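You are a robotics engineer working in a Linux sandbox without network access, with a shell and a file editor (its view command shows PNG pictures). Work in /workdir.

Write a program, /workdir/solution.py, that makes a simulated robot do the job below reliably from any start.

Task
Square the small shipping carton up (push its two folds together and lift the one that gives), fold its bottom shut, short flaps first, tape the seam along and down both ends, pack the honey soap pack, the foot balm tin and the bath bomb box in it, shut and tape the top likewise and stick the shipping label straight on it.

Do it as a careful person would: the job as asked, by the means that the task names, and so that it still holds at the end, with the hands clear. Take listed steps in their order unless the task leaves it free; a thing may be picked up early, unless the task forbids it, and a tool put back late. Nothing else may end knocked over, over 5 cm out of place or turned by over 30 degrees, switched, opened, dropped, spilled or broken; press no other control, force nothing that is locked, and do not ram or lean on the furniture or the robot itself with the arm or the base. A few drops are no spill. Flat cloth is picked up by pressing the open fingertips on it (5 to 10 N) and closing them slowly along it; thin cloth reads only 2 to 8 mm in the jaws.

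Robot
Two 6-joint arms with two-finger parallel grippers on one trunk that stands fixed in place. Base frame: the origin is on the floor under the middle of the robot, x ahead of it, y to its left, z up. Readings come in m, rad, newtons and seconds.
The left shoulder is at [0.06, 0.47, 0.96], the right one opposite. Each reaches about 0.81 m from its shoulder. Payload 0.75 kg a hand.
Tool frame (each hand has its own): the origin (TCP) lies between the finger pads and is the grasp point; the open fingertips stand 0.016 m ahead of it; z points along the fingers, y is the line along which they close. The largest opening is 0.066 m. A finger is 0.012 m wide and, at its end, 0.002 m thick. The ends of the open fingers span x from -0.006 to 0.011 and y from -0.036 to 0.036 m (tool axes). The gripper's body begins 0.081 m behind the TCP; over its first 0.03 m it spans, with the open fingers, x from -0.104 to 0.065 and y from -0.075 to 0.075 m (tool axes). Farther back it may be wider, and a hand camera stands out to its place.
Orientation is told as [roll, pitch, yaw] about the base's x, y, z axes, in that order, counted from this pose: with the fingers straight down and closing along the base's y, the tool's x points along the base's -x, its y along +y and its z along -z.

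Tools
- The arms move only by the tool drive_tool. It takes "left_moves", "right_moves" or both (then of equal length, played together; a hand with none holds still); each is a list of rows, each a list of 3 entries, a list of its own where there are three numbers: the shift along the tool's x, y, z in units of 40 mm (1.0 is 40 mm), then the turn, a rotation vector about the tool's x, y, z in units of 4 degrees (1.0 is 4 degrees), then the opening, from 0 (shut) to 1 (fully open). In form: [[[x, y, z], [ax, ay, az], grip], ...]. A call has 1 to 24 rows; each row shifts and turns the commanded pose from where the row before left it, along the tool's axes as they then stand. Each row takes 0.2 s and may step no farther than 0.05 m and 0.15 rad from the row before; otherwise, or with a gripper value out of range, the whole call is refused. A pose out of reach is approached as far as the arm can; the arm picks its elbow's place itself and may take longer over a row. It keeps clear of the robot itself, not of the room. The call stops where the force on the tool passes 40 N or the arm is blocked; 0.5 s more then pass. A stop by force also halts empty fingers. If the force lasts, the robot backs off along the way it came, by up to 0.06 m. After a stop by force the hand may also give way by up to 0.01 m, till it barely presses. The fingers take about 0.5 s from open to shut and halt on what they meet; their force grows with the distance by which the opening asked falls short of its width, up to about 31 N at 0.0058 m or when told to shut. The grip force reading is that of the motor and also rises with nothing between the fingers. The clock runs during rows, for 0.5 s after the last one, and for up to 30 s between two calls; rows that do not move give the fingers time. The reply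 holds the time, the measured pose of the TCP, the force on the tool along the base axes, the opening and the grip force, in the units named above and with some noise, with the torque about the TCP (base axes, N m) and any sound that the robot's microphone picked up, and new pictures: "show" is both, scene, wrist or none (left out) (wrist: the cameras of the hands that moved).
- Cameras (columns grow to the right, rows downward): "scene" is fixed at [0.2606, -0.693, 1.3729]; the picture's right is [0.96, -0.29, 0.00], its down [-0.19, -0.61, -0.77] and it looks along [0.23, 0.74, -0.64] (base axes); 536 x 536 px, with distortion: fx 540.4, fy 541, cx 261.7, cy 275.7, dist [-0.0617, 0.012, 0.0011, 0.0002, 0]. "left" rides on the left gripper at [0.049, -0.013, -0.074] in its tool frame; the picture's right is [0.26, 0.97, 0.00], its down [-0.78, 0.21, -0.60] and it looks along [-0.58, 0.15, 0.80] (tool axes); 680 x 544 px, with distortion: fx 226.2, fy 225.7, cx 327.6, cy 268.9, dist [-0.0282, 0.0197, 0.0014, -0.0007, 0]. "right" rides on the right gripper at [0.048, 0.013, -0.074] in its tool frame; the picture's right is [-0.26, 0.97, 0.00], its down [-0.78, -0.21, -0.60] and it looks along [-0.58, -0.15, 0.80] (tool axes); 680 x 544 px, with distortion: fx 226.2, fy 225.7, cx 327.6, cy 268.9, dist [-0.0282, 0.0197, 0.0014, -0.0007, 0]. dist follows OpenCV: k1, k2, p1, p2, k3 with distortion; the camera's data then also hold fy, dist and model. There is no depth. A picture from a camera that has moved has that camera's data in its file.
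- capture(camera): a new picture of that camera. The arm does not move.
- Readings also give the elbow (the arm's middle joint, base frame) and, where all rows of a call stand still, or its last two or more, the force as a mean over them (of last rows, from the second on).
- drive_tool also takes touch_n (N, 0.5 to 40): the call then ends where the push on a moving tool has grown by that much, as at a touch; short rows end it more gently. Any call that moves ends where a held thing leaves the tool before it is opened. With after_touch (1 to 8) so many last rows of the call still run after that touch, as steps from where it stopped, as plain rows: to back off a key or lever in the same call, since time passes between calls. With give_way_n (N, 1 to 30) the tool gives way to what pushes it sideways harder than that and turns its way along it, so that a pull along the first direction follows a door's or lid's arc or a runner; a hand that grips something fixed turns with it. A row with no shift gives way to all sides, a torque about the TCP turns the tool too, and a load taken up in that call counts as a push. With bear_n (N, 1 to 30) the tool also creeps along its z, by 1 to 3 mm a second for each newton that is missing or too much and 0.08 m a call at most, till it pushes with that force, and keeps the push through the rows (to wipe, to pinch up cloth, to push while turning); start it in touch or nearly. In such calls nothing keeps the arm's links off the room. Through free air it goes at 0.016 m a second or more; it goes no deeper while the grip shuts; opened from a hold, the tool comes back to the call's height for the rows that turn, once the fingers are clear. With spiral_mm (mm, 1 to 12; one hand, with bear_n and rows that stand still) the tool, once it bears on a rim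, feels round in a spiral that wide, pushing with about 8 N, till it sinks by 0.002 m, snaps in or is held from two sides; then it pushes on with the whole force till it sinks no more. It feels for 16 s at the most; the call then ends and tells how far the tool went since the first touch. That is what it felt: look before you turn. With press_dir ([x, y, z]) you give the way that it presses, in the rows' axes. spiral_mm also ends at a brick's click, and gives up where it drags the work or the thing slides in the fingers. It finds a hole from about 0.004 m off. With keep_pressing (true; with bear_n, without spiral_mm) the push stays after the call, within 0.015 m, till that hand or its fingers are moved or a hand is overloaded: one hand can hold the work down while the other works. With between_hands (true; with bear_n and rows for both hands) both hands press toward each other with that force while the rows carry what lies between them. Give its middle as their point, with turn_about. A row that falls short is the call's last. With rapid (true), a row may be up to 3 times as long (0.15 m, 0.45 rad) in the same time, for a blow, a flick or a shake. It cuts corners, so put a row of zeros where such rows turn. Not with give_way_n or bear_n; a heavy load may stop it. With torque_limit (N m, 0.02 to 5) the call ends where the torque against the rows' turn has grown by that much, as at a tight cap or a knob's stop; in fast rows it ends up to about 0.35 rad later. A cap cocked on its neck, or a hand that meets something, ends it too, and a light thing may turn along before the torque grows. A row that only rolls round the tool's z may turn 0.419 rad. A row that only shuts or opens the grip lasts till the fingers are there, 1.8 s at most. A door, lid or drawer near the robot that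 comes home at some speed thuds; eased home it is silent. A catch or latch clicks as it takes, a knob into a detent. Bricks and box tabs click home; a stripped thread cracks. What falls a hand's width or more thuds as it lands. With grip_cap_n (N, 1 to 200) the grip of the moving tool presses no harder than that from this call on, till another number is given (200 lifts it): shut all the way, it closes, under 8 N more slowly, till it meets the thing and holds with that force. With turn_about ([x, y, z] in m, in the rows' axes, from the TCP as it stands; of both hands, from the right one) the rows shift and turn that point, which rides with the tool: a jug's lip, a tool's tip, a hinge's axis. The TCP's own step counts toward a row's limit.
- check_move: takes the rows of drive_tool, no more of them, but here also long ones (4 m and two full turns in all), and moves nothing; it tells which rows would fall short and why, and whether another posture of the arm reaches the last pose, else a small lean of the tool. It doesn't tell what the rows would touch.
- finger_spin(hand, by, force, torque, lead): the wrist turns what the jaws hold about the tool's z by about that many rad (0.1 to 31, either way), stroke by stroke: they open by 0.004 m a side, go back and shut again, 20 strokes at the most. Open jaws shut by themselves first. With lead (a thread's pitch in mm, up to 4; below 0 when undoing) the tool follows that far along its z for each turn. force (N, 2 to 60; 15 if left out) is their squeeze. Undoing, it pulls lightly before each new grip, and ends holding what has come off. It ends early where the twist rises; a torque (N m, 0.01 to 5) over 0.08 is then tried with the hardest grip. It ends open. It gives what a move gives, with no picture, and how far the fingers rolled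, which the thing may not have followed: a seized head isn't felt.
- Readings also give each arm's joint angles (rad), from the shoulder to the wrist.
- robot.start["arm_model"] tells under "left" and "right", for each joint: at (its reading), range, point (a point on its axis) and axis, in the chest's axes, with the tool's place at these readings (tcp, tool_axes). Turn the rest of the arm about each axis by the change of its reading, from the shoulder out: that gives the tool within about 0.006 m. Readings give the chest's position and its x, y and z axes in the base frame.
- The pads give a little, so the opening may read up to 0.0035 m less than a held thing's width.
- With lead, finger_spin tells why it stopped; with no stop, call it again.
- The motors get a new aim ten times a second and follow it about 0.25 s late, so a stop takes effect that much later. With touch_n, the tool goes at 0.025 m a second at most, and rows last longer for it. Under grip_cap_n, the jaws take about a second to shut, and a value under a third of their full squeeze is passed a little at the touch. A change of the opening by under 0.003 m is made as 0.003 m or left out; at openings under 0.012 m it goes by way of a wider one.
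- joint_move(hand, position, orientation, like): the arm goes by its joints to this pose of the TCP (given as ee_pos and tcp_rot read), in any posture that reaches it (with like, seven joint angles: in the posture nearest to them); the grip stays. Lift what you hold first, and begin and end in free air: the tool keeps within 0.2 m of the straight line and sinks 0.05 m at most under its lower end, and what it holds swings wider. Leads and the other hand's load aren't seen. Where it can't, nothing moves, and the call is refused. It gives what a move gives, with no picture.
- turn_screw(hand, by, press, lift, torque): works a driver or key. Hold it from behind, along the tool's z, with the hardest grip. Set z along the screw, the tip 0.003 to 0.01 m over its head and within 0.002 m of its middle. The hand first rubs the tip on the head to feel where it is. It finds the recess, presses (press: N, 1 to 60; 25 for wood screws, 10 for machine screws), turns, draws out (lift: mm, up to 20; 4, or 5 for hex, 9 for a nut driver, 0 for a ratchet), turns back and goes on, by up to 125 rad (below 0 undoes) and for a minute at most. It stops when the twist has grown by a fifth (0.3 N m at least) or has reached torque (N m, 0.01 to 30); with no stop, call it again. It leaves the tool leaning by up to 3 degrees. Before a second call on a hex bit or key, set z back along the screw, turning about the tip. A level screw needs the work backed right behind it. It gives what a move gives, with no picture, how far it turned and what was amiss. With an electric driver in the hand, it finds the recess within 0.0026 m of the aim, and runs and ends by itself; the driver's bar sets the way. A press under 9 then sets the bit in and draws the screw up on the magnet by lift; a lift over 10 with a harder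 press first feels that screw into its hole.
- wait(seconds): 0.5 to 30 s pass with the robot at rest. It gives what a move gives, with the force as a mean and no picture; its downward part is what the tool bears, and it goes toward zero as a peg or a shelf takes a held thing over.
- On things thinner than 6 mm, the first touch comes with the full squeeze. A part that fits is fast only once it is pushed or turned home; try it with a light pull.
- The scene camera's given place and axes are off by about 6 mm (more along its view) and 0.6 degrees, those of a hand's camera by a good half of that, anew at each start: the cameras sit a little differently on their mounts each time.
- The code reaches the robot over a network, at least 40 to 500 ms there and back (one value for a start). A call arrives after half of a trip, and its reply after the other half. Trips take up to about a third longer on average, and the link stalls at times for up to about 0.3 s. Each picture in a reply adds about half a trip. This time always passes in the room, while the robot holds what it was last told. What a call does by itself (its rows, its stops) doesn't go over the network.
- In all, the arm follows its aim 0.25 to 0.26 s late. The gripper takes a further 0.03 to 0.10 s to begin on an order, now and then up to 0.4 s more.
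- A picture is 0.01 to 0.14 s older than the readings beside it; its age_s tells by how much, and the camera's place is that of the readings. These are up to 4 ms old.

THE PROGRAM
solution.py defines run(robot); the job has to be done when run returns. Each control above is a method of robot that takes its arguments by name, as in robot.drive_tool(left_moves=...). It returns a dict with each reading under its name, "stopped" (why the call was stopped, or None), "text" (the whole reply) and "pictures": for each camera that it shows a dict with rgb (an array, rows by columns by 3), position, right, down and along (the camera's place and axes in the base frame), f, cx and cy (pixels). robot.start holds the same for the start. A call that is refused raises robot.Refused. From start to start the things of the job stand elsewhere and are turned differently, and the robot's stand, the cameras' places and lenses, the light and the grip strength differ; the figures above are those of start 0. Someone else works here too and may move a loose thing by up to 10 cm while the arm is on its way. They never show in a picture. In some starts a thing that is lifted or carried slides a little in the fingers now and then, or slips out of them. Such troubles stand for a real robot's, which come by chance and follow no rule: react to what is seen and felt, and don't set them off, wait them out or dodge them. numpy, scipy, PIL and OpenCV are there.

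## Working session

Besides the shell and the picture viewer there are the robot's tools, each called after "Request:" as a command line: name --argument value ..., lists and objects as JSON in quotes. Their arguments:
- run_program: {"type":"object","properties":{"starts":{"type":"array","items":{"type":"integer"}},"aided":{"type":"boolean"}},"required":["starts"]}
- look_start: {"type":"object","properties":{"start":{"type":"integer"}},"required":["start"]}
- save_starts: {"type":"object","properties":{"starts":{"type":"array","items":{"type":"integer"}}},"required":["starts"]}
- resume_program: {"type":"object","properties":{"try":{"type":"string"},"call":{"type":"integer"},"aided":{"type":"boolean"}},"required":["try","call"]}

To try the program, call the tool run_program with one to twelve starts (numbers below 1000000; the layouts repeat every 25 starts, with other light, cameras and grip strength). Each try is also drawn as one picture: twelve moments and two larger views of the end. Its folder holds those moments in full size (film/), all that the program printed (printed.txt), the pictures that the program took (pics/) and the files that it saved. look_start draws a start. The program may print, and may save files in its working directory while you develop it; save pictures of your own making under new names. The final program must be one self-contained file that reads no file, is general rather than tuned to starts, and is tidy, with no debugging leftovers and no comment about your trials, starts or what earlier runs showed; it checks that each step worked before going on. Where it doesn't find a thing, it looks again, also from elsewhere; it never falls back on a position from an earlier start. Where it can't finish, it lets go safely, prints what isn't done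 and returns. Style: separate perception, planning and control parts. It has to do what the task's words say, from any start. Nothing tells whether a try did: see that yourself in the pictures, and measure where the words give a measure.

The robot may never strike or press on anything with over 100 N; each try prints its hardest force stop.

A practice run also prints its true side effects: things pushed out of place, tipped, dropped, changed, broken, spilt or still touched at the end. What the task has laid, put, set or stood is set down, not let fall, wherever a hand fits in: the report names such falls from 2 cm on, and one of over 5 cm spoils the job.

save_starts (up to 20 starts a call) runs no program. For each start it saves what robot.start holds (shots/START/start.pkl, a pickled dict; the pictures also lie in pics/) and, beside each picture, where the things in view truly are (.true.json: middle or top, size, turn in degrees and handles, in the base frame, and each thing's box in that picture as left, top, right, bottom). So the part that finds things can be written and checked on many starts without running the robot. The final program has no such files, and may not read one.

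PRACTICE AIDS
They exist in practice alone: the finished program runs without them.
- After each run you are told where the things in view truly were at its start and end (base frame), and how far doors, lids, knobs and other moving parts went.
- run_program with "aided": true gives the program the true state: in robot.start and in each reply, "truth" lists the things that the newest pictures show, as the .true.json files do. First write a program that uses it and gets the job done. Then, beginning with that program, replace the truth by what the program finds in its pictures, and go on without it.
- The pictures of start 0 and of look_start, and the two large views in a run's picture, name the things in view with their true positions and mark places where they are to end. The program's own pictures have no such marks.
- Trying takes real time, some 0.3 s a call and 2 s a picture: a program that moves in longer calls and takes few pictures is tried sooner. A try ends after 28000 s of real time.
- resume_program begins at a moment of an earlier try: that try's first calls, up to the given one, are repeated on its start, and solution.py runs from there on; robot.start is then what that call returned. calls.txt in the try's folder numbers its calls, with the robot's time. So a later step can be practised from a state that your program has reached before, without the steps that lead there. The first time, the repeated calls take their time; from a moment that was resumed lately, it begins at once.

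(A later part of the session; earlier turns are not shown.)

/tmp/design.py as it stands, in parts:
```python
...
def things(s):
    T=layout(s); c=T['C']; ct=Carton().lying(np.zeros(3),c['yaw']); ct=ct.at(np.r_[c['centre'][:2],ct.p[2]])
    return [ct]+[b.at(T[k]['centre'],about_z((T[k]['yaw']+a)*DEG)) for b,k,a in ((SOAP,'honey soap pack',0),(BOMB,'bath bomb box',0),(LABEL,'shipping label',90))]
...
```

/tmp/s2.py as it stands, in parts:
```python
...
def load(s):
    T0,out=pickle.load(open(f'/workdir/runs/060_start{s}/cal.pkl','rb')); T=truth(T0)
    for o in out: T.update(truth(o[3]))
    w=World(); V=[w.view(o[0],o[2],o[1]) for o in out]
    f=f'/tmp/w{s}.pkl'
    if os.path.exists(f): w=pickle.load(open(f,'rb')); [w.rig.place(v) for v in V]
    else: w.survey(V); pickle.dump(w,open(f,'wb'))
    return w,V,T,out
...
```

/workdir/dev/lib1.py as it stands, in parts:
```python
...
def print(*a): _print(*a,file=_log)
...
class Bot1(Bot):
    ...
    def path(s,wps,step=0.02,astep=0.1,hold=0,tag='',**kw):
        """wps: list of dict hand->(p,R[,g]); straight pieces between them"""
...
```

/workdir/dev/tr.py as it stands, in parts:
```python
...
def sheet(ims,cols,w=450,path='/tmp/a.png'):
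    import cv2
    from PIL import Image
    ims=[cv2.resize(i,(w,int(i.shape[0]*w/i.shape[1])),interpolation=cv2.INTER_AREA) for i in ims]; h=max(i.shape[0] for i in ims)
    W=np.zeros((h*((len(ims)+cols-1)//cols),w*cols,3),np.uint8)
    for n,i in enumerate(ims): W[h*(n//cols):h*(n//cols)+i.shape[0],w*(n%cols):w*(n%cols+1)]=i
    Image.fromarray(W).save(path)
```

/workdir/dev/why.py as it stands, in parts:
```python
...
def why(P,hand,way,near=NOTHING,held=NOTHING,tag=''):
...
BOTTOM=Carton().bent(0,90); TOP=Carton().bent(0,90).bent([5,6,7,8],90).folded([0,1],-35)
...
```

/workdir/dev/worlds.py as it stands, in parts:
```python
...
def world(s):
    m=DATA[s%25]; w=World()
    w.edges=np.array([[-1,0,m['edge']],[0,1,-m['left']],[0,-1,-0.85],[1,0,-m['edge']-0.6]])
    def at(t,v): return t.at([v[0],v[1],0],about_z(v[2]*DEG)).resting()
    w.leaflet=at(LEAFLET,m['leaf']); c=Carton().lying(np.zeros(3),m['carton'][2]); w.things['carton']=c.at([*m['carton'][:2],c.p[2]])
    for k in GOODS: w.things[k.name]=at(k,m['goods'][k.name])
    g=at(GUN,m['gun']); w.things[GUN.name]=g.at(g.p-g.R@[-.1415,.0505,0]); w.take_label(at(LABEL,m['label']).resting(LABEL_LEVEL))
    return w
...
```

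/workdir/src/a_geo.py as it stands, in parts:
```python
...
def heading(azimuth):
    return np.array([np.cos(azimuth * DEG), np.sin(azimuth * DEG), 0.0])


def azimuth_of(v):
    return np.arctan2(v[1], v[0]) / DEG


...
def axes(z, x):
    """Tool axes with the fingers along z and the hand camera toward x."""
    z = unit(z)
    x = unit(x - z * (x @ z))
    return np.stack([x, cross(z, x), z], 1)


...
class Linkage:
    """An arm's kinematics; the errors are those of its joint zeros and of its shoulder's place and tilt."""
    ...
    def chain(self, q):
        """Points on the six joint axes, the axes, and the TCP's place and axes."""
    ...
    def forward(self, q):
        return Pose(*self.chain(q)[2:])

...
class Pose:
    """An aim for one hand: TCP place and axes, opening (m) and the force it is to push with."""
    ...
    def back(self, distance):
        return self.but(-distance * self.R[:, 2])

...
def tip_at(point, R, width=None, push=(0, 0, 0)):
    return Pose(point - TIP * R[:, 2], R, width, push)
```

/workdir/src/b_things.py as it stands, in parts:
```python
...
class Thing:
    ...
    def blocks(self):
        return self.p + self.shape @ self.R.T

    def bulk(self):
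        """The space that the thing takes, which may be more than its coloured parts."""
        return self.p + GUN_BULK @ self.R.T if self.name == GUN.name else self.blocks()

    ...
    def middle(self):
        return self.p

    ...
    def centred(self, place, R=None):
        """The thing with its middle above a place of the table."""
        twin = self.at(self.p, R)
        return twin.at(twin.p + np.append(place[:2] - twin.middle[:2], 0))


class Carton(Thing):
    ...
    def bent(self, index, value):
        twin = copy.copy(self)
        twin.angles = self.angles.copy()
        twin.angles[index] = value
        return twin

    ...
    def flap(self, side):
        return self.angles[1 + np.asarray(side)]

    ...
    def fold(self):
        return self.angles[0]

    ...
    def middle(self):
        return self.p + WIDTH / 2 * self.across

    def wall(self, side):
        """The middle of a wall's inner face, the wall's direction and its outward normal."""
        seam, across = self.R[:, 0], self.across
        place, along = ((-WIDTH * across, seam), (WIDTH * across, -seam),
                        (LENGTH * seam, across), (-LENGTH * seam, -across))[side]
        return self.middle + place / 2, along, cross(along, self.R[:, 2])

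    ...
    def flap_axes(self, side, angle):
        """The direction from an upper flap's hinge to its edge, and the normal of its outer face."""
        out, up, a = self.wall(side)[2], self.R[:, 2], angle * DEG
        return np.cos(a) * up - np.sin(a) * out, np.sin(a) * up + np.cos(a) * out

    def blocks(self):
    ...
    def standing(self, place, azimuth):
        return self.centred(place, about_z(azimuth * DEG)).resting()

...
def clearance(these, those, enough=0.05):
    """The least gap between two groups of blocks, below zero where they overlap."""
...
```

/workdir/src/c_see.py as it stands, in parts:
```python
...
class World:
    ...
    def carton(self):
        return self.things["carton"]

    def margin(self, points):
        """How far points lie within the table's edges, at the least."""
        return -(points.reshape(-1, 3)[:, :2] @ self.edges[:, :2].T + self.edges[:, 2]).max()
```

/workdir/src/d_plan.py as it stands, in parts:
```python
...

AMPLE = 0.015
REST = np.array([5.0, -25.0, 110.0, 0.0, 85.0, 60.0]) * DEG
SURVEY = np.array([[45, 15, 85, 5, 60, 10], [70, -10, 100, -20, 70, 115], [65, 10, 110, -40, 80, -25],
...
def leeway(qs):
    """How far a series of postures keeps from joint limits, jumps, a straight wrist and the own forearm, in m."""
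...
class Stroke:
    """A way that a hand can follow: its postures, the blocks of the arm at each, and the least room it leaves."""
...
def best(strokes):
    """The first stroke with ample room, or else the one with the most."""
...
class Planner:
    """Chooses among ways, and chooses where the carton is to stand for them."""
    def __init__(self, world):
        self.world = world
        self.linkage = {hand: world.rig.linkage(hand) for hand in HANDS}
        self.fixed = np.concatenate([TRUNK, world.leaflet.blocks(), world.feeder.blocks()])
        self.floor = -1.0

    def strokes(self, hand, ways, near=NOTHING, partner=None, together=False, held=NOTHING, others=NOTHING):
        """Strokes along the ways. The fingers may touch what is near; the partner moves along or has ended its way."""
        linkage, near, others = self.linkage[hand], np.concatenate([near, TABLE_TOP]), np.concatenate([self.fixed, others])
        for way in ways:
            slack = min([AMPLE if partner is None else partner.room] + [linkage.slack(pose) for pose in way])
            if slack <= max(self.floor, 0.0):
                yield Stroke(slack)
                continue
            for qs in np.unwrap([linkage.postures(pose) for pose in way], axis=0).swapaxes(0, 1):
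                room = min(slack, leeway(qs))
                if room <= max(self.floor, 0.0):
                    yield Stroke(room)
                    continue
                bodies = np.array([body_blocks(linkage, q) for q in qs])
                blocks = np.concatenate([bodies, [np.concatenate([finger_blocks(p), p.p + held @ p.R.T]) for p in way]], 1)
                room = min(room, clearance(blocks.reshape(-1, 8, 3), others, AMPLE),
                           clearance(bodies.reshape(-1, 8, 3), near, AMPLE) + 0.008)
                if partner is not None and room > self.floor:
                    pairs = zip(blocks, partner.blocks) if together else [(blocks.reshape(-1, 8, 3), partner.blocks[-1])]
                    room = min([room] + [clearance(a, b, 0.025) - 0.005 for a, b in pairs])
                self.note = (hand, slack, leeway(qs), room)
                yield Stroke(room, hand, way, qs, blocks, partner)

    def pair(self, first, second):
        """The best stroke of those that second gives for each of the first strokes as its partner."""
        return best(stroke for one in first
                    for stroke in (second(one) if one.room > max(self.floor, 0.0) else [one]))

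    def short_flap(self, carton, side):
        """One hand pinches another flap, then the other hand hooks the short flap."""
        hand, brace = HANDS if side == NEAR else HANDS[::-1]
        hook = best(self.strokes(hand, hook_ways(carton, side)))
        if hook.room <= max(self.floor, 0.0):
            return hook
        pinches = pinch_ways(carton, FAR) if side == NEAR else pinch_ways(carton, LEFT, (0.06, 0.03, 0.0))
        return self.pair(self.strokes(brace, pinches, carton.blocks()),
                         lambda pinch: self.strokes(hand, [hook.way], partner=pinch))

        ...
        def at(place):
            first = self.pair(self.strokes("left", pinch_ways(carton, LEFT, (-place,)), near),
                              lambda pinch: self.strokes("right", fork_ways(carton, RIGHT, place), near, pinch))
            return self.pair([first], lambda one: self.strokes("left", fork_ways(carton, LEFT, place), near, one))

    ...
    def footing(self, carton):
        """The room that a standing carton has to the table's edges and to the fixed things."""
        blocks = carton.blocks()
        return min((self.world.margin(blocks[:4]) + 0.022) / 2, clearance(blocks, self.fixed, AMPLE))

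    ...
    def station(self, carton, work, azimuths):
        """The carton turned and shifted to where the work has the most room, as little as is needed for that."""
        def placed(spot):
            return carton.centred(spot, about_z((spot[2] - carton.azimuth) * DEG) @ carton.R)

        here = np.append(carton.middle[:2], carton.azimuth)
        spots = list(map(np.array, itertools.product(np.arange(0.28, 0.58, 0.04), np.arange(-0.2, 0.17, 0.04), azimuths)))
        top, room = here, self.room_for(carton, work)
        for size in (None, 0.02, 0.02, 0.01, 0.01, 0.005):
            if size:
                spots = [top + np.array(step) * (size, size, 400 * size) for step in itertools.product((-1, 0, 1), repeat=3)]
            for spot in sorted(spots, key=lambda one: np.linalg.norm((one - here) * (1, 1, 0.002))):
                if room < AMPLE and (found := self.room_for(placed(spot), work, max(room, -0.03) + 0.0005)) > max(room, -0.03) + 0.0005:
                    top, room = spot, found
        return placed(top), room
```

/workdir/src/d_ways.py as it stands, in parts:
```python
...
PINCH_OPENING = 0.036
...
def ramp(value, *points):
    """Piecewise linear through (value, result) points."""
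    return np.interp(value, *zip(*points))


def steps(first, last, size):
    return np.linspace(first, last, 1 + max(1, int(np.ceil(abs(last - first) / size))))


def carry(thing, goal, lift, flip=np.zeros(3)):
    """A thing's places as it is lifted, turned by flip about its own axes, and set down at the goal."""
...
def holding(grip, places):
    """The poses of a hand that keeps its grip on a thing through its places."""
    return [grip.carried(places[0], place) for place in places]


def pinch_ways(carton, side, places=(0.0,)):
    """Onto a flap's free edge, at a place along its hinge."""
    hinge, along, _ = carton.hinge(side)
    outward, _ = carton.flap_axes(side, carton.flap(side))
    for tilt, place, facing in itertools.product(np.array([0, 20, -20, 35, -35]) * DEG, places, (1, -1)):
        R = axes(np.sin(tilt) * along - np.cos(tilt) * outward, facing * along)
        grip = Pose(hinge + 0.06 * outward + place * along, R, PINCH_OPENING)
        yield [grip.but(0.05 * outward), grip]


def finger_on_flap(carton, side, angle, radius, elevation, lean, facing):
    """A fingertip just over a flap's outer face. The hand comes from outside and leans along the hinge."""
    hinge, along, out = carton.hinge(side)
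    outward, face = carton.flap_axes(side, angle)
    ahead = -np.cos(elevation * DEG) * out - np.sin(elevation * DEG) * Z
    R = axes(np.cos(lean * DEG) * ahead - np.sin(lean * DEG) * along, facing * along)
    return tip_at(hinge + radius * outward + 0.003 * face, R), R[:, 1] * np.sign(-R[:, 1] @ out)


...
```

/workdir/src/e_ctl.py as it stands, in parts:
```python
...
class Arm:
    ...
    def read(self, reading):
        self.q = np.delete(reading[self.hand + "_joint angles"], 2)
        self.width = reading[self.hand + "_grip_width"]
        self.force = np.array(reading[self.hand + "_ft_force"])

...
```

```bash
cd /workdir && cut -c1-230 runs/017_start2/log.txt | head -44; echo; cut -c1-230 runs/019_start2/log.txt | grep -v "^time\|^left_\|^right_\|^$" | head -50
```

```text
J left t=2.2 None err mm [ -6.2   3.7 -13.6] deg [ 1.8  1.3 -0.1] [0.836, 1.016, 0.0, 0.778, 0.251, 1.136, -0.813]
J right t=5.4 None err mm [-2.1  0.7 -2.9] deg [-0.2  0.4  0.3] [-0.223, 0.492, 0.0, 1.918, 0.782, 1.08, -2.302]
[down] t=7 L[ 0.446 -0.025  0.783] e[-4.  1. -7.] F[0. 0. 0.] w66 R[ 0.441 -0.429  0.779] e[-4.  1. -4.] F[-1.  1.  2.] w66
      C[0.445, -0.145, 0.742] y-90.0 t0 Bb=0 Bt=0 bw=178 Fb=0 Ft=0 Lb=0 Lt=0 lw=2
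STOP stopped in row 7 (left hand): the force on the tool changed by as much as was asked; the c
[tL] t=9 L[ 0.446 -0.024  0.757] e[0. 0. 0.] F[-1.  0.  3.] w66
STOP stopped in row 8 (right hand): the force on the tool changed by as much as was asked; the 
[tR] t=11 R[ 0.44  -0.428  0.754] e[0. 0. 0.] F[-1. -0.  4.] w66
[in] t=14 R[ 0.448 -0.405  0.754] e[  7. -29.  -1.] F[ -1. -12.   5.] w66
      C[0.452, -0.133, 0.742] y-92.0 t0 Bb=0 Bt=0 bw=178 Fb=0 Ft=0 Lb=0 Lt=0 lw=2
[arc10] t=15 R[ 0.448 -0.403  0.774] e[  7. -29.  -6.] F[  1. -12.  -2.] w66
      C[0.453, -0.132, 0.742] y-92.0 t0 Bb=0 Bt=0 bw=171 Fb=0 Ft=0 Lb=0 Lt=0 lw=9
[arc20] t=17 R[ 0.448 -0.397  0.798] e[  8. -27.  -6.] F[  2. -11.   1.] w66
      C[0.453, -0.133, 0.742] y-92.0 t0 Bb=0 Bt=0 bw=161 Fb=0 Ft=0 Lb=0 Lt=0 lw=19
[arc60] t=21 R[ 0.445 -0.332  0.879] e[  5. -16.  -2.] F[-0. -7.  6.] w66
      C[0.452, -0.134, 0.742] y-92.0 t0 Bb=0 Bt=0 bw=120 Fb=0 Ft=0 Lb=0 Lt=0 lw=60
   cap C[0.452, -0.134, 0.742] y-92.0 t0 Bt=0 bw=120 Fb=0 Ft=0 Lb=0 Lt=0 lw=60 Rb=-0 Rt=-0 rw=60
[back] t=24 R[ 0.448 -0.387  0.82 ] e[  8. -20.   4.] F[ -0. -11.   7.] w66
      C[0.453, -0.133, 0.742] y-92.0 t0 Bt=0 bw=152 Fb=0 Ft=0 Lb=0 Lt=0 lw=28 Rb=-0 Rt=-0 rw=28
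[off] t=26 R[ 0.44  -0.427  0.818] e[-1.  0.  1.] F[-2.  1.  1.] w66
      C[0.448, -0.141, 0.742] y-90.0 t0 bw=160 Fb=0 Ft=0 Lb=0 Lt=0 lw=20 Rb=-0 Rt=-0 rw=20
   cap C[0.448, -0.141, 0.742] y-90.0 t0 Bb=0 Bt=0 bw=160 Fb=0 Ft=0 Lb=0 Lt=0 lw=20
[ 0.45  -0.392  0.795]
[up] t=27 R[ 0.437 -0.426  0.859] e[-3.  1. -7.] F[-0.  1. -2.] w66
[turn] t=31 R[ 0.448 -0.384  0.861] e[-2. -3. -0.] F[-2. -0. -0.] w66
      C[0.448, -0.142, 0.742] y-90.0 t0 Bb=0 Bt=0 bw=160 Fb=0 Ft=0 Lb=0 Lt=0 lw=20
[down] t=33 R[ 0.453 -0.385  0.809] e[ 3. -3.  4.] F[-0. -1.  1.] w66
[arc50] t=36 R[ 0.445 -0.322  0.857] e[  0. -12.  -9.] F[-1. -4.  0.] w66
      C[0.449, -0.14, 0.742] y-91.0 t0 Bb=0 Bt=0 bw=133 Fb=0 Ft=0 Lb=0 Lt=0 lw=47
   cap C[0.449, -0.14, 0.742] y-91.0 t0 Bb=0 Bt=0 bw=133 Fb=0 Ft=0 Lb=0 Lt=0 lw=47 Rb=-0 Rt=-0
[tilt] t=38 L[ 0.451 -0.015  0.757] e[ 5.  3. -3.] F[2. 1. 2.] w66
      C[0.448, -0.138, 0.744] y-91.0 t1 Bb=0 Bt=0 bw=133 Fb=0 Ft=1 Lb=0 Lt=0 lw=47 Rb=-0 Rt=-0
[arc80] t=42 R[ 0.45  -0.258  0.896] e[  5. -12.  -2.] F[-3. -4.  1.] w66
      C[0.449, -0.139, 0.745] y-90.0 t1 Bb=0 Bt=0 bw=103 Fb=0 Ft=1 Lb=0 Lt=0 lw=77 Rb=-0 Rt=-0
[Lback] t=44 L[0.446 0.014 0.768] e[ -1.   3. -11.] F[ 3. -1. -4.] w66
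      C[0.447, -0.109, 0.755] y-89.0 t1 Bb=0 Bt=0 bw=114 Fb=0 Ft=1 Lb=0 Lt=0 lw=66 Rb=-0 Rt=-0
[Lback] t=46 L[0.446 0.131 0.897] e[-0. -1. -3.] F[ 3. -1. -1.] w66
      C[0.443, -0.059, 0.742] y-87.0 t0 Bb=0 Bt=0 bw=155 Ft=1 Lb=0 Lt=0 lw=25 Rb=-0 Rt=-0
   cap C[0.443, -0.059, 0.742] y-87.0 t0 Bb=0 Bt=0 bw=155 Fb=1 Ft=1 Lb=0 Lt=0 lw=25
[arc110] t=49 R[ 0.448 -0.173  0.888] e[ 3. -5. -4.] F[-2. -1.  0.] w66
[arc130] t=52 R[ 0.449 -0.127  0.866] e[ 4. -6. -4.] F[-2. -2.  1.] w66

restored /workdir/runs/017_start2/data.pkl arc80
[on] t=44 R[ 0.45  -0.224  0.9  ] e[  5. -10.   2.] F[-4. -6.  6.] w66
      C[0.449, -0.139, 0.745] y-90.0 t2 Bb=0 Bt=0 bw=88 Ft=1 Lb=0 Lt=0 lw=92 Rb=-0 Rt=-0 rw=92
[press] t=47 R[ 0.452 -0.223  0.9  ] e[ 7. -9.  2.] F[-5. -5. 13.] w66
      C[0.45, -0.139, 0.744] y-90.0 t2 Bb=0 Bt=0 bw=88 Ft=1 Lb=0 Lt=0 lw=92 Rb=-0 Rt=-0 rw=92
[Lback] t=50 L[0.443 0.009 0.757] e[-3. -2. -7.] F[ 3. -1. -2.] w66
      C[0.452, -0.139, 0.742] y-89.0 t0 Bb=0 Bt=0 bw=85 Fb=0 Lb=0 Lt=0 lw=95 Rb=-0 Rt=-0 rw=95
[Lback] t=52 L[0.445 0.13  0.882] e[-1. -1. -2.] F[ 3. -1. -1.] w66
      C[0.452, -0.139, 0.742] y-89.0 t0 Bb=0 Bt=0 bw=85 Ft=1 Lb=0 Lt=0 lw=95 Rb=-0 Rt=-0 rw=95
[arc110] t=55 R[ 0.45  -0.169  0.882] e[ 5. -6. -7.] F[-1. -1.  3.] w66
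      C[0.452, -0.138, 0.742] y-89.0 t0 Bb=0 Bt=0 bw=64 Ft=1 Lb=0 Lt=0 lw=116 Rb=-0 Rt=-0 rw=116
[arc130] t=57 R[ 0.456 -0.126  0.856] e[11. -9. -7.] F[-4. -5. 14.] w66
      C[0.458, -0.127, 0.742] y-89.0 t0 Bb=0 Bt=0 bw=45 Fb=0 Ft=1 Lb=0 lw=135 Rb=-0 Rt=-0 rw=135
[down145] t=59 R[ 0.458 -0.122  0.857] e[2. 2. 8.] F[-3. -6. 14.] w66
      C[0.459, -0.124, 0.742] y-89.0 t0 Bb=0 Bt=0 bw=45 Fb=0 Ft=1 Lb=0 lw=135 Rb=-0 Rt=-0 rw=135
STOP stopped in row 9 (right hand): the force on the tool passed its limit at 42 N (the reading
[down160] t=62 R[ 0.465 -0.111  0.86 ] e[0. 0. 0.] F[1. 0. 4.] w66
      C[0.467, -0.115, 0.742] y-89.0 t0 Bb=0 Bt=-3 bw=45 Fb=0 Ft=1 Lb=0 lw=135 Rb=-0 Rt=-0 rw=135
     * stops so far 1, the hardest at 42 N
STOP stopped in row 12 (right hand): the force on the tool passed its limit at 42 N (the readin
[down170] t=65 R[ 0.468 -0.11   0.862] e[0. 0. 0.] F[ 0. -1.  3.] w66
      C[0.468, -0.114, 0.742] y-90.0 t0 Bb=0 Bt=-4 bw=45 Fb=0 Ft=1 Lb=0 lw=135 Rb=-0 Rt=-0 rw=135
     * stops so far 2, the hardest at 42 N
   cap C[0.468, -0.114, 0.742] y-90.0 t0 Bb=0 Bt=-3 bw=45 Fb=0 Ft=1 Lb=0 lw=135 Rb=-0 Rt=-0 rw=135
[up] t=70 R[ 0.465 -0.111  0.948] e[ -2.  -1. -14.] F[-0.  0. -1.] w66
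      C[0.466, -0.085, 0.742] y-90.0 t0 Bb=0 Bt=-1 bw=88 Lb=0 Lt=1 lw=92 Rb=-0 Rt=-0 rw=92
     * stops so far 2, the hardest at 42 N
[up] t=75 R[ 0.466 -0.137  1.028] e[ -1.   2. -14.] F[-0.  2. -2.] w66
     * stops so far 2, the hardest at 42 N
```

```bash
cd /workdir
cat > /tmp/p4.py <<'E'
import sys; sys.path.insert(0,'/workdir/dev')
from why import *
for s in range(25):
    st=pickle.load(open(f'/workdir/shots/{s}/start.pkl','rb')); p=st['pictures']['scene']
    print(s,np.round(p['position'],2),np.round(p['along'],2),round(p['f']),np.round(st['left_ee_pos'],2),np.round(st['right_ee_pos'],2)) if s%3==0 else 0
ims=[]
for s in (9,11,18,23):
    T0,out=pickle.load(open(f'/workdir/runs/060_start{s}/cal.pkl','rb')); ims.append(out[0][2]['rgb'])
sheet(ims,4,400)
print(Linkage('right').chain(REST)[0],Linkage('right').forward(REST).p)
E
python3 /tmp/p4.py
```

```text
0 [ 0.26 -0.69  1.37] [ 0.23  0.74 -0.64] 540 [0.4  0.24 1.02] [ 0.28 -0.09  1.07]
3 [ 0.28 -0.27  1.77] [ 0.21  0.07 -0.97] 509 [0.28 0.05 1.07] [ 0.46 -0.33  0.99]
6 [ 0.21 -0.05  1.81] [ 0.28 -0.23 -0.93] 580 [0.29 0.03 1.05] [ 0.44 -0.37  0.98]
9 [0.16 0.77 1.69] [ 0.24 -0.66 -0.71] 680 [0.33 0.71 1.  ] [ 0.37 -0.2   1.04]
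12 [ 0.33 -0.32  1.74] [ 0.19  0.17 -0.97] 526 [0.28 0.07 1.05] [ 0.26 -0.12  1.07]
15 [ 0.29 -0.03  1.74] [ 0.25 -0.09 -0.97] 602 [0.39 0.15 0.98] [ 0.31 -0.17  1.05]
18 [ 0.28 -0.05  1.76] [ 0.17 -0.2  -0.96] 512 [0.29 0.04 1.07] [ 0.37 -0.31  1.07]
21 [ 0.3  -0.24  1.71] [ 0.26  0.18 -0.95] 637 [0.33 0.14 1.02] [ 0.28 -0.08  1.04]
24 [0.25 0.4  1.91] [ 0.18 -0.38 -0.91] 627 [0.31 0.73 1.06] [ 0.32 -0.15  1.03]
[[ 0.06  -0.47   0.96 ]
 [ 0.06  -0.47   0.96 ]
 [-0.012 -0.476  1.257]
 [ 0.285 -0.45   1.283]
 [ 0.285 -0.45   1.283]
 [ 0.285 -0.45   1.283]] [ 0.32  -0.447  1.086]
```

View /tmp/a.png

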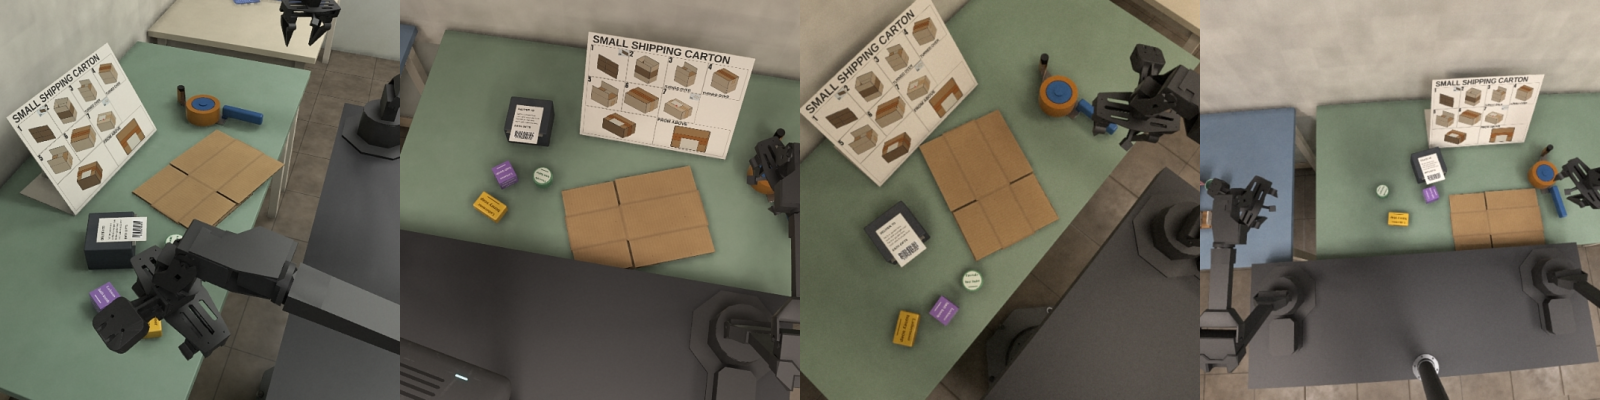

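```bash
cd /workdir
python3 - <<'E'
p='src/d_ways.py'; s=open(p).read()
a=s.index('def pinch_ways'); b=s.index('def finger_on_flap')
s=s[:a]+'''def bracing(pose, way):
    """The poses of a hand that stays where it is and takes up the level pushes of the other hand's way."""
    return [pose.but(push=pose.push - other.push * (1, 1, 0)) for other in way]


def watch_ways(hand, point):
    """Where a hand's camera has a point in the part of its picture that the fingers leave free."""
    toward = azimuth_of(point - SHOULDER[hand])
    for distance, elevation, swerve in itertools.product((0.22, 0.3), (58, 45, 72), (0, 25, -25)):
        yield [Pose(point, aim(toward + SIDE[hand] * swerve, elevation), OPEN).back(distance)]


def grips_on(good):
    """Grips across one of the goods, with the fingers as upright as may be."""
    closings = {180: (90, -90), 90: (0, 90, 180, -90), 0: range(0, 360, 30)}[good.symmetry]
    point = np.append(good.p[:2], good.top - 0.017)
    for tilt, closing in itertools.product(np.array([0, 15, -15, 30, -30, 42, -42]) * DEG, closings):
        side = good.R @ heading(closing - 90)
        yield tip_at(point, axes(np.sin(tilt) * side - np.cos(tilt) * Z, side), OPEN)


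def transfer_way(grip, places):
    """Come from above, take a thing through its places, and leave upward."""
    way = holding(grip, places)
    return [grip.back(0.06)] + way + [way[-1].back(0.05)]


def drag_ways(carton, goal):
    """Slide the flat carton under the pressed tips of the open fingers."""
    places = carry(carton, goal, 0.0)
    for along, yaw in itertools.product((0.0, 0.05, -0.05), (0, 90, -90, 180)):
        point = np.append((carton.middle + along * carton.R[:, 0])[:2], TABLE + 2 * CARD + 0.002)
        yield transfer_way(tip_at(point, aim(carton.azimuth + 90 + yaw, 90), OPEN), places)


def stop_pose(carton, elevation):
    """The left fingertips on the table, against the lying carton's near fold."""
    c, s = np.cos(elevation * DEG), np.sin(elevation * DEG)
    point = carton.p - (LENGTH / 2 + CARD * np.sin(carton.fold * DEG) + 0.011 * s) * carton.R[:, 0]
    return tip_at(np.append(point[:2], TABLE + 0.006 * c), aim(carton.azimuth, elevation), OPEN, -4 * Z)


def stop_way(carton):
    outside = stop_pose(carton, 70 if carton.fold < 45 else 50).but(-0.005 * carton.R[:, 0], push=(0, 0, 0))
    return [outside.but(0.035 * Z), outside]


def far_fold(carton, fold):
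    """Where the far and the left wall of the lying carton meet when it is opened to an angle."""
    return carton.p + carton.R @ (LENGTH / 2 * X + WIDTH * heading(fold))


def opening_way(carton):
    """Push the far fold toward the near one and lift it, so that the creases give and it stays a little open."""
    seam, R = carton.R[:, 0], aim(carton.azimuth + 180, 50)

    def pose(fold, force):
        return tip_at(far_fold(carton, fold) + 0.0035 * seam - 0.005 * Z, R, OPEN, -force * seam)

    outside, leaving = pose(2, 0).but(0.012 * seam), pose(22, 0).but(0.025 * seam)
    return ([outside.but(0.035 * Z), outside, pose(2, 11).but(push=-11 * seam - 2 * Z)]
            + [pose(a, ramp(a, (25, 11), (60, 7))) for a in (5, 10, 20, 30, 45, 60, 45, 30)] + [pose(24, 2), leaving])


def straddle_pose(carton, fold, push=(0, 0)):
    """The right hand astride the far fold, one finger on the far wall and one on the left wall."""
    seam = carton.R[:, 0]
    place = far_fold(carton, fold) - ramp(fold, (70, 0.03), (92, 0.022), (135, 0.002)) * seam + 0.007 * Z
    return Pose(place, aim(carton.azimuth + 180, 70, 90), OPEN, -push[0] * seam - push[1] * Z)


def bending_ways(carton):
    """The three parts of opening the carton wide: half way, to square, and beyond so that it comes back square."""
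    seam, start = carton.R[:, 0], min(carton.fold, 85)
    beside = straddle_pose(carton, start).but(0.02 * seam + 0.003 * Z)
    half = [beside.but(0.04 * Z), beside] + [straddle_pose(carton, a, (4, 0)) for a in steps(start, max(start, 50), 10)]
    square = [straddle_pose(carton, a, (5, ramp(a, (75, 0), (92, 12)))) for a in steps(max(start, 50), 92, 10)]
    beyond = [straddle_pose(carton, a, (ramp(a, (110, 2), (135, 4)), ramp(a, (92, 12), (110, 8), (137, 13))))
              for a in steps(92, 137, 10)]
    return half, square, beyond + [straddle_pose(carton, 135).but(0.02 * Z), straddle_pose(carton, 120).but(0.07 * Z)]


def pinch_ways(carton, side, places=(0.0,), tilts=(0, 20, -20, 35, -35)):
    """Onto a flap's free edge, at a place along its hinge."""
    hinge, along, _ = carton.hinge(side)
    outward, _ = carton.flap_axes(side, carton.flap(side))
    for tilt, place, facing in itertools.product(np.array(tilts) * DEG, places, (1, -1)):
        R = axes(np.sin(tilt) * along - np.cos(tilt) * outward, facing * along)
        grip = Pose(hinge + 0.06 * outward + place * along, R, PINCH_OPENING)
        yield [grip.but(0.04 * outward), grip]


def lugging_ways(places, side):
    """Pinch a flap and take the carton through its places by it."""
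    for first, grip in pinch_ways(places[0], side, (0.0, 0.025, -0.025), (0, 20, -20, 35, -35, 48, -48)):
        yield [first] + holding(grip, places) + holding(first, [places[0], places[-1]])[1:]


'''+s[b:]
open(p,'w').write(s)

p='src/d_plan.py'; s=open(p).read()
s=s.replace("AMPLE = 0.015","AMPLE = 0.012").replace("85.0, 60.0]) * DEG","85.0, -60.0]) * DEG")
s=s.replace("                self.note = (hand, slack, leeway(qs), room)\n","")
s=s.replace('''        self.fixed = np.concatenate([TRUNK, world.leaflet.blocks(), world.feeder.blocks()])
''','''        self.fixed = np.concatenate([TRUNK, world.leaflet.blocks(), world.feeder.blocks()])
        self.gun = world.things[GUN.name].bulk()
''')
s=s.replace('''    def short_flap(self, carton, side):''','''    def watch(self, hand, point, obstacles):
        return best(self.strokes(hand, watch_ways(hand, point), others=obstacles + 0.03 * Z))

    def transfer(self, good, goals, lifts, obstacles):
        """The stroke that takes one of the goods to the first of the goals that a hand can bring it to."""
        hands = [hand for hand in HANDS
                 if best(self.strokes(hand, ([grip] for grip in grips_on(good)), others=obstacles)).room > 0.003]
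        top, chosen = Stroke(-1.0), None
        for goal, hand, lift in itertools.product(goals, hands, lifts):
            if np.linalg.norm(goal.p - SHOULDER[hand]) > REACH + 0.12:
                continue
            places = carry(good, goal, lift)
            if clearance(np.concatenate([place.blocks() for place in places[1:-1]]), np.concatenate([self.fixed, obstacles])) > 0.005:
                stroke = best(self.strokes(hand, (transfer_way(grip, places) for grip in grips_on(good)), others=obstacles))
                top, chosen = max((top, chosen), (stroke, goal), key=lambda one: one[0].room)
                if top.room > 0.003:
                    break
        return top, chosen

    def parking(self, good, taken):
        """Free places on the table for one of the goods, those best out of the way first."""
        spots = sorted(itertools.product(np.arange(0.24, 0.6, 0.03), np.arange(-0.5, 0.5, 0.03)),
                       key=lambda spot: np.hypot(spot[0] - 0.4, spot[1] - 0.38))
        taken = np.concatenate([self.fixed, taken])
        for spot in map(np.array, spots):
            goal = good.centred(spot)
            if self.world.margin(goal.blocks()) > 0.025 and clearance(goal.blocks(), taken) > 0.03:
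                yield goal

    def drag(self, carton, goal):
        return best(self.strokes("right", drag_ways(carton, goal), others=self.gun))

    def opening(self, carton):
        """The right hand's stroke that first opens the flat carton, with the left hand's stop as its partner."""
        return self.pair(self.strokes("left", [stop_way(carton)]),
                         lambda stop: self.strokes("right", [opening_way(carton)], partner=stop, others=self.gun))

    def bending(self, carton):
        """The right hand's stroke that opens the carton wide, with the left hand's stop as its partner."""
        stop = best(self.strokes("left", [stop_way(carton) + [stop_pose(carton, 50)]]))
        stroke = best(self.strokes("right", [sum(bending_ways(carton), [])], others=self.gun))
        stroke.partner, stroke.room = stop, min(stroke.room, stop.room)
        return stroke

    def lugging(self, carton, goal, lift, flip=np.zeros(3)):
        """The stroke of a hand that takes the carton to a goal by a flap."""
        places = carry(carton, goal, lift, flip)
        room = clearance(np.concatenate([place.blocks() for place in places]), self.fixed)
        if room <= max(self.floor, 0.0):
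            return Stroke(room)
        holds = (("left", NEAR), ("left", LEFT), ("right", FAR), ("right", RIGHT))
        return best(stroke for hand, side in holds if carton.flap(side) < 20
                    for way in lugging_ways(places, side)
                    if clearance(way[1].p + HAND_BODY @ way[1].R.T, carton.blocks(), 0.01) > 0.003
                    for stroke in self.strokes(hand, [way]))

    def standing_up(self, carton, goal):
        return self.lugging(carton, goal, 0.025, -np.pi / 2 * X)

    def squaring(self, carton, goal):
        """All the strokes from the flat carton to one that stands at the goal."""
        yield self.opening(carton)
        yield self.bending(carton.bent(0, 20))
        slid = carton.at(carton.p - 0.03 * carton.R[:, 0])
        yield Stroke(clearance(slid.bent(0, 135).blocks(), self.fixed))
        yield self.standing_up(slid.bent(0, 90), goal)

    def short_flap(self, carton, side):''')
s=s.replace('''        return min((self.world.margin(blocks[:4]) + 0.022) / 2, clearance(blocks, self.fixed, AMPLE))''','''        return min((self.world.margin(blocks[:4]) + 0.02) / 2, clearance(blocks, np.concatenate([self.fixed, self.gun]), AMPLE))''')
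s=s.replace("np.arange(-0.2, 0.17, 0.04)","np.arange(-0.32, 0.17, 0.04)")
open(p,'w').write(s)
E
cat > /tmp/p1.py <<'E'
import sys; sys.path.insert(0,'/workdir/dev')
from why import *
def one(s):
    w=world(s); P=Planner(w); o=f'{s:2d} e{-w.edges[0,2]*-1:.2f}'
    t0=time.time(); B,room=P.station(BOTTOM.standing(np.array([0.39,-0.06]),-33),P.closing,(-25,-35,-45))
    if room<0.006: B,room=P.station(B,P.short_flaps,(-30,-45,-60,-75))
    o+=f' | B {B.middle[0]:.2f} {B.middle[1]:.2f} {B.azimuth:.0f} r{room*1e3:.0f} {time.time()-t0:.0f}s'
    t0=time.time(); c0=w.carton; work=lambda c:P.squaring(c,B)
    c,room=P.station(c0,work,(-110,-100,-90,-80,-70,-60))
    o+=f' | flat {c0.middle[0]:.2f} {c0.middle[1]:.2f} {c0.azimuth:.0f} -> {c.middle[0]:.2f} {c.middle[1]:.2f} {c.azimuth:.0f} r{room*1e3:.0f} {time.time()-t0:.0f}s f{P.footing(c)*1e3:.0f} {[round(k.room*1e3) for k in work(c)]} drag {P.drag(c0,c).room*1e3:.0f}'
    k=list(work(c))[-1]
    if k.way: o+=f' {k.hand} z{k.way[1].R[:,2].round(1)} y{k.way[1].R[:,1].round(1)}'
    print(o,flush=True)
if __name__=='__main__':
    import multiprocessing as mp
    mp.Pool(2).map(one,[int(a) for a in sys.argv[1:]] or range(25),1)
E
time OMP_NUM_THREADS=1 timeout 550 python3 /tmp/p1.py 2 0 18 23 21 11| sort -n
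```

```text
 0 e0.33 | B 0.46 -0.04 -37 r10 3s | flat 0.48 -0.14 -96 -> 0.48 -0.12 -100 r12 0s f12 [12, 12, 21, 12] drag 12 left z[ 0.8 -0.1 -0.6] y[0.2 1.  0. ]
 2 e0.27 | B 0.44 -0.04 -35 r12 0s | flat 0.44 -0.22 -90 -> 0.44 -0.16 -80 r12 1s f12 [12, 12, 16, 12] drag 12 left z[ 0.8 -0.6  0. ] y[ 0.  0. -1.]
11 e0.20 | B 0.39 -0.06 -33 r12 0s | flat 0.34 -0.21 -69 -> 0.36 -0.24 -90 r10 19s f12 [12, 12, 24, 10] drag 12 left z[ 0.7  0.  -0.7] y[-0.  1.  0.]
18 e0.28 | B 0.41 -0.08 -45 r7 1s | flat 0.52 -0.30 -23 -> 0.36 -0.24 -80 r-0 10s f9 [12, 12, 13, 0] drag 12
21 e0.37 | B 0.48 -0.00 -75 r12 4s | flat 0.51 -0.16 -72 -> 0.51 -0.16 -72 r-0 27s f10 [12, 12, 39, 0] drag 12
23 e0.19 | B 0.33 -0.12 -51 r12 1s | flat 0.29 -0.34 -90 -> 0.33 -0.27 -90 r-1 2s f12 [1, 12, 9, -1] drag 12
real	0m39.274s
user	1m11.045s
sys	0m0.147s
```

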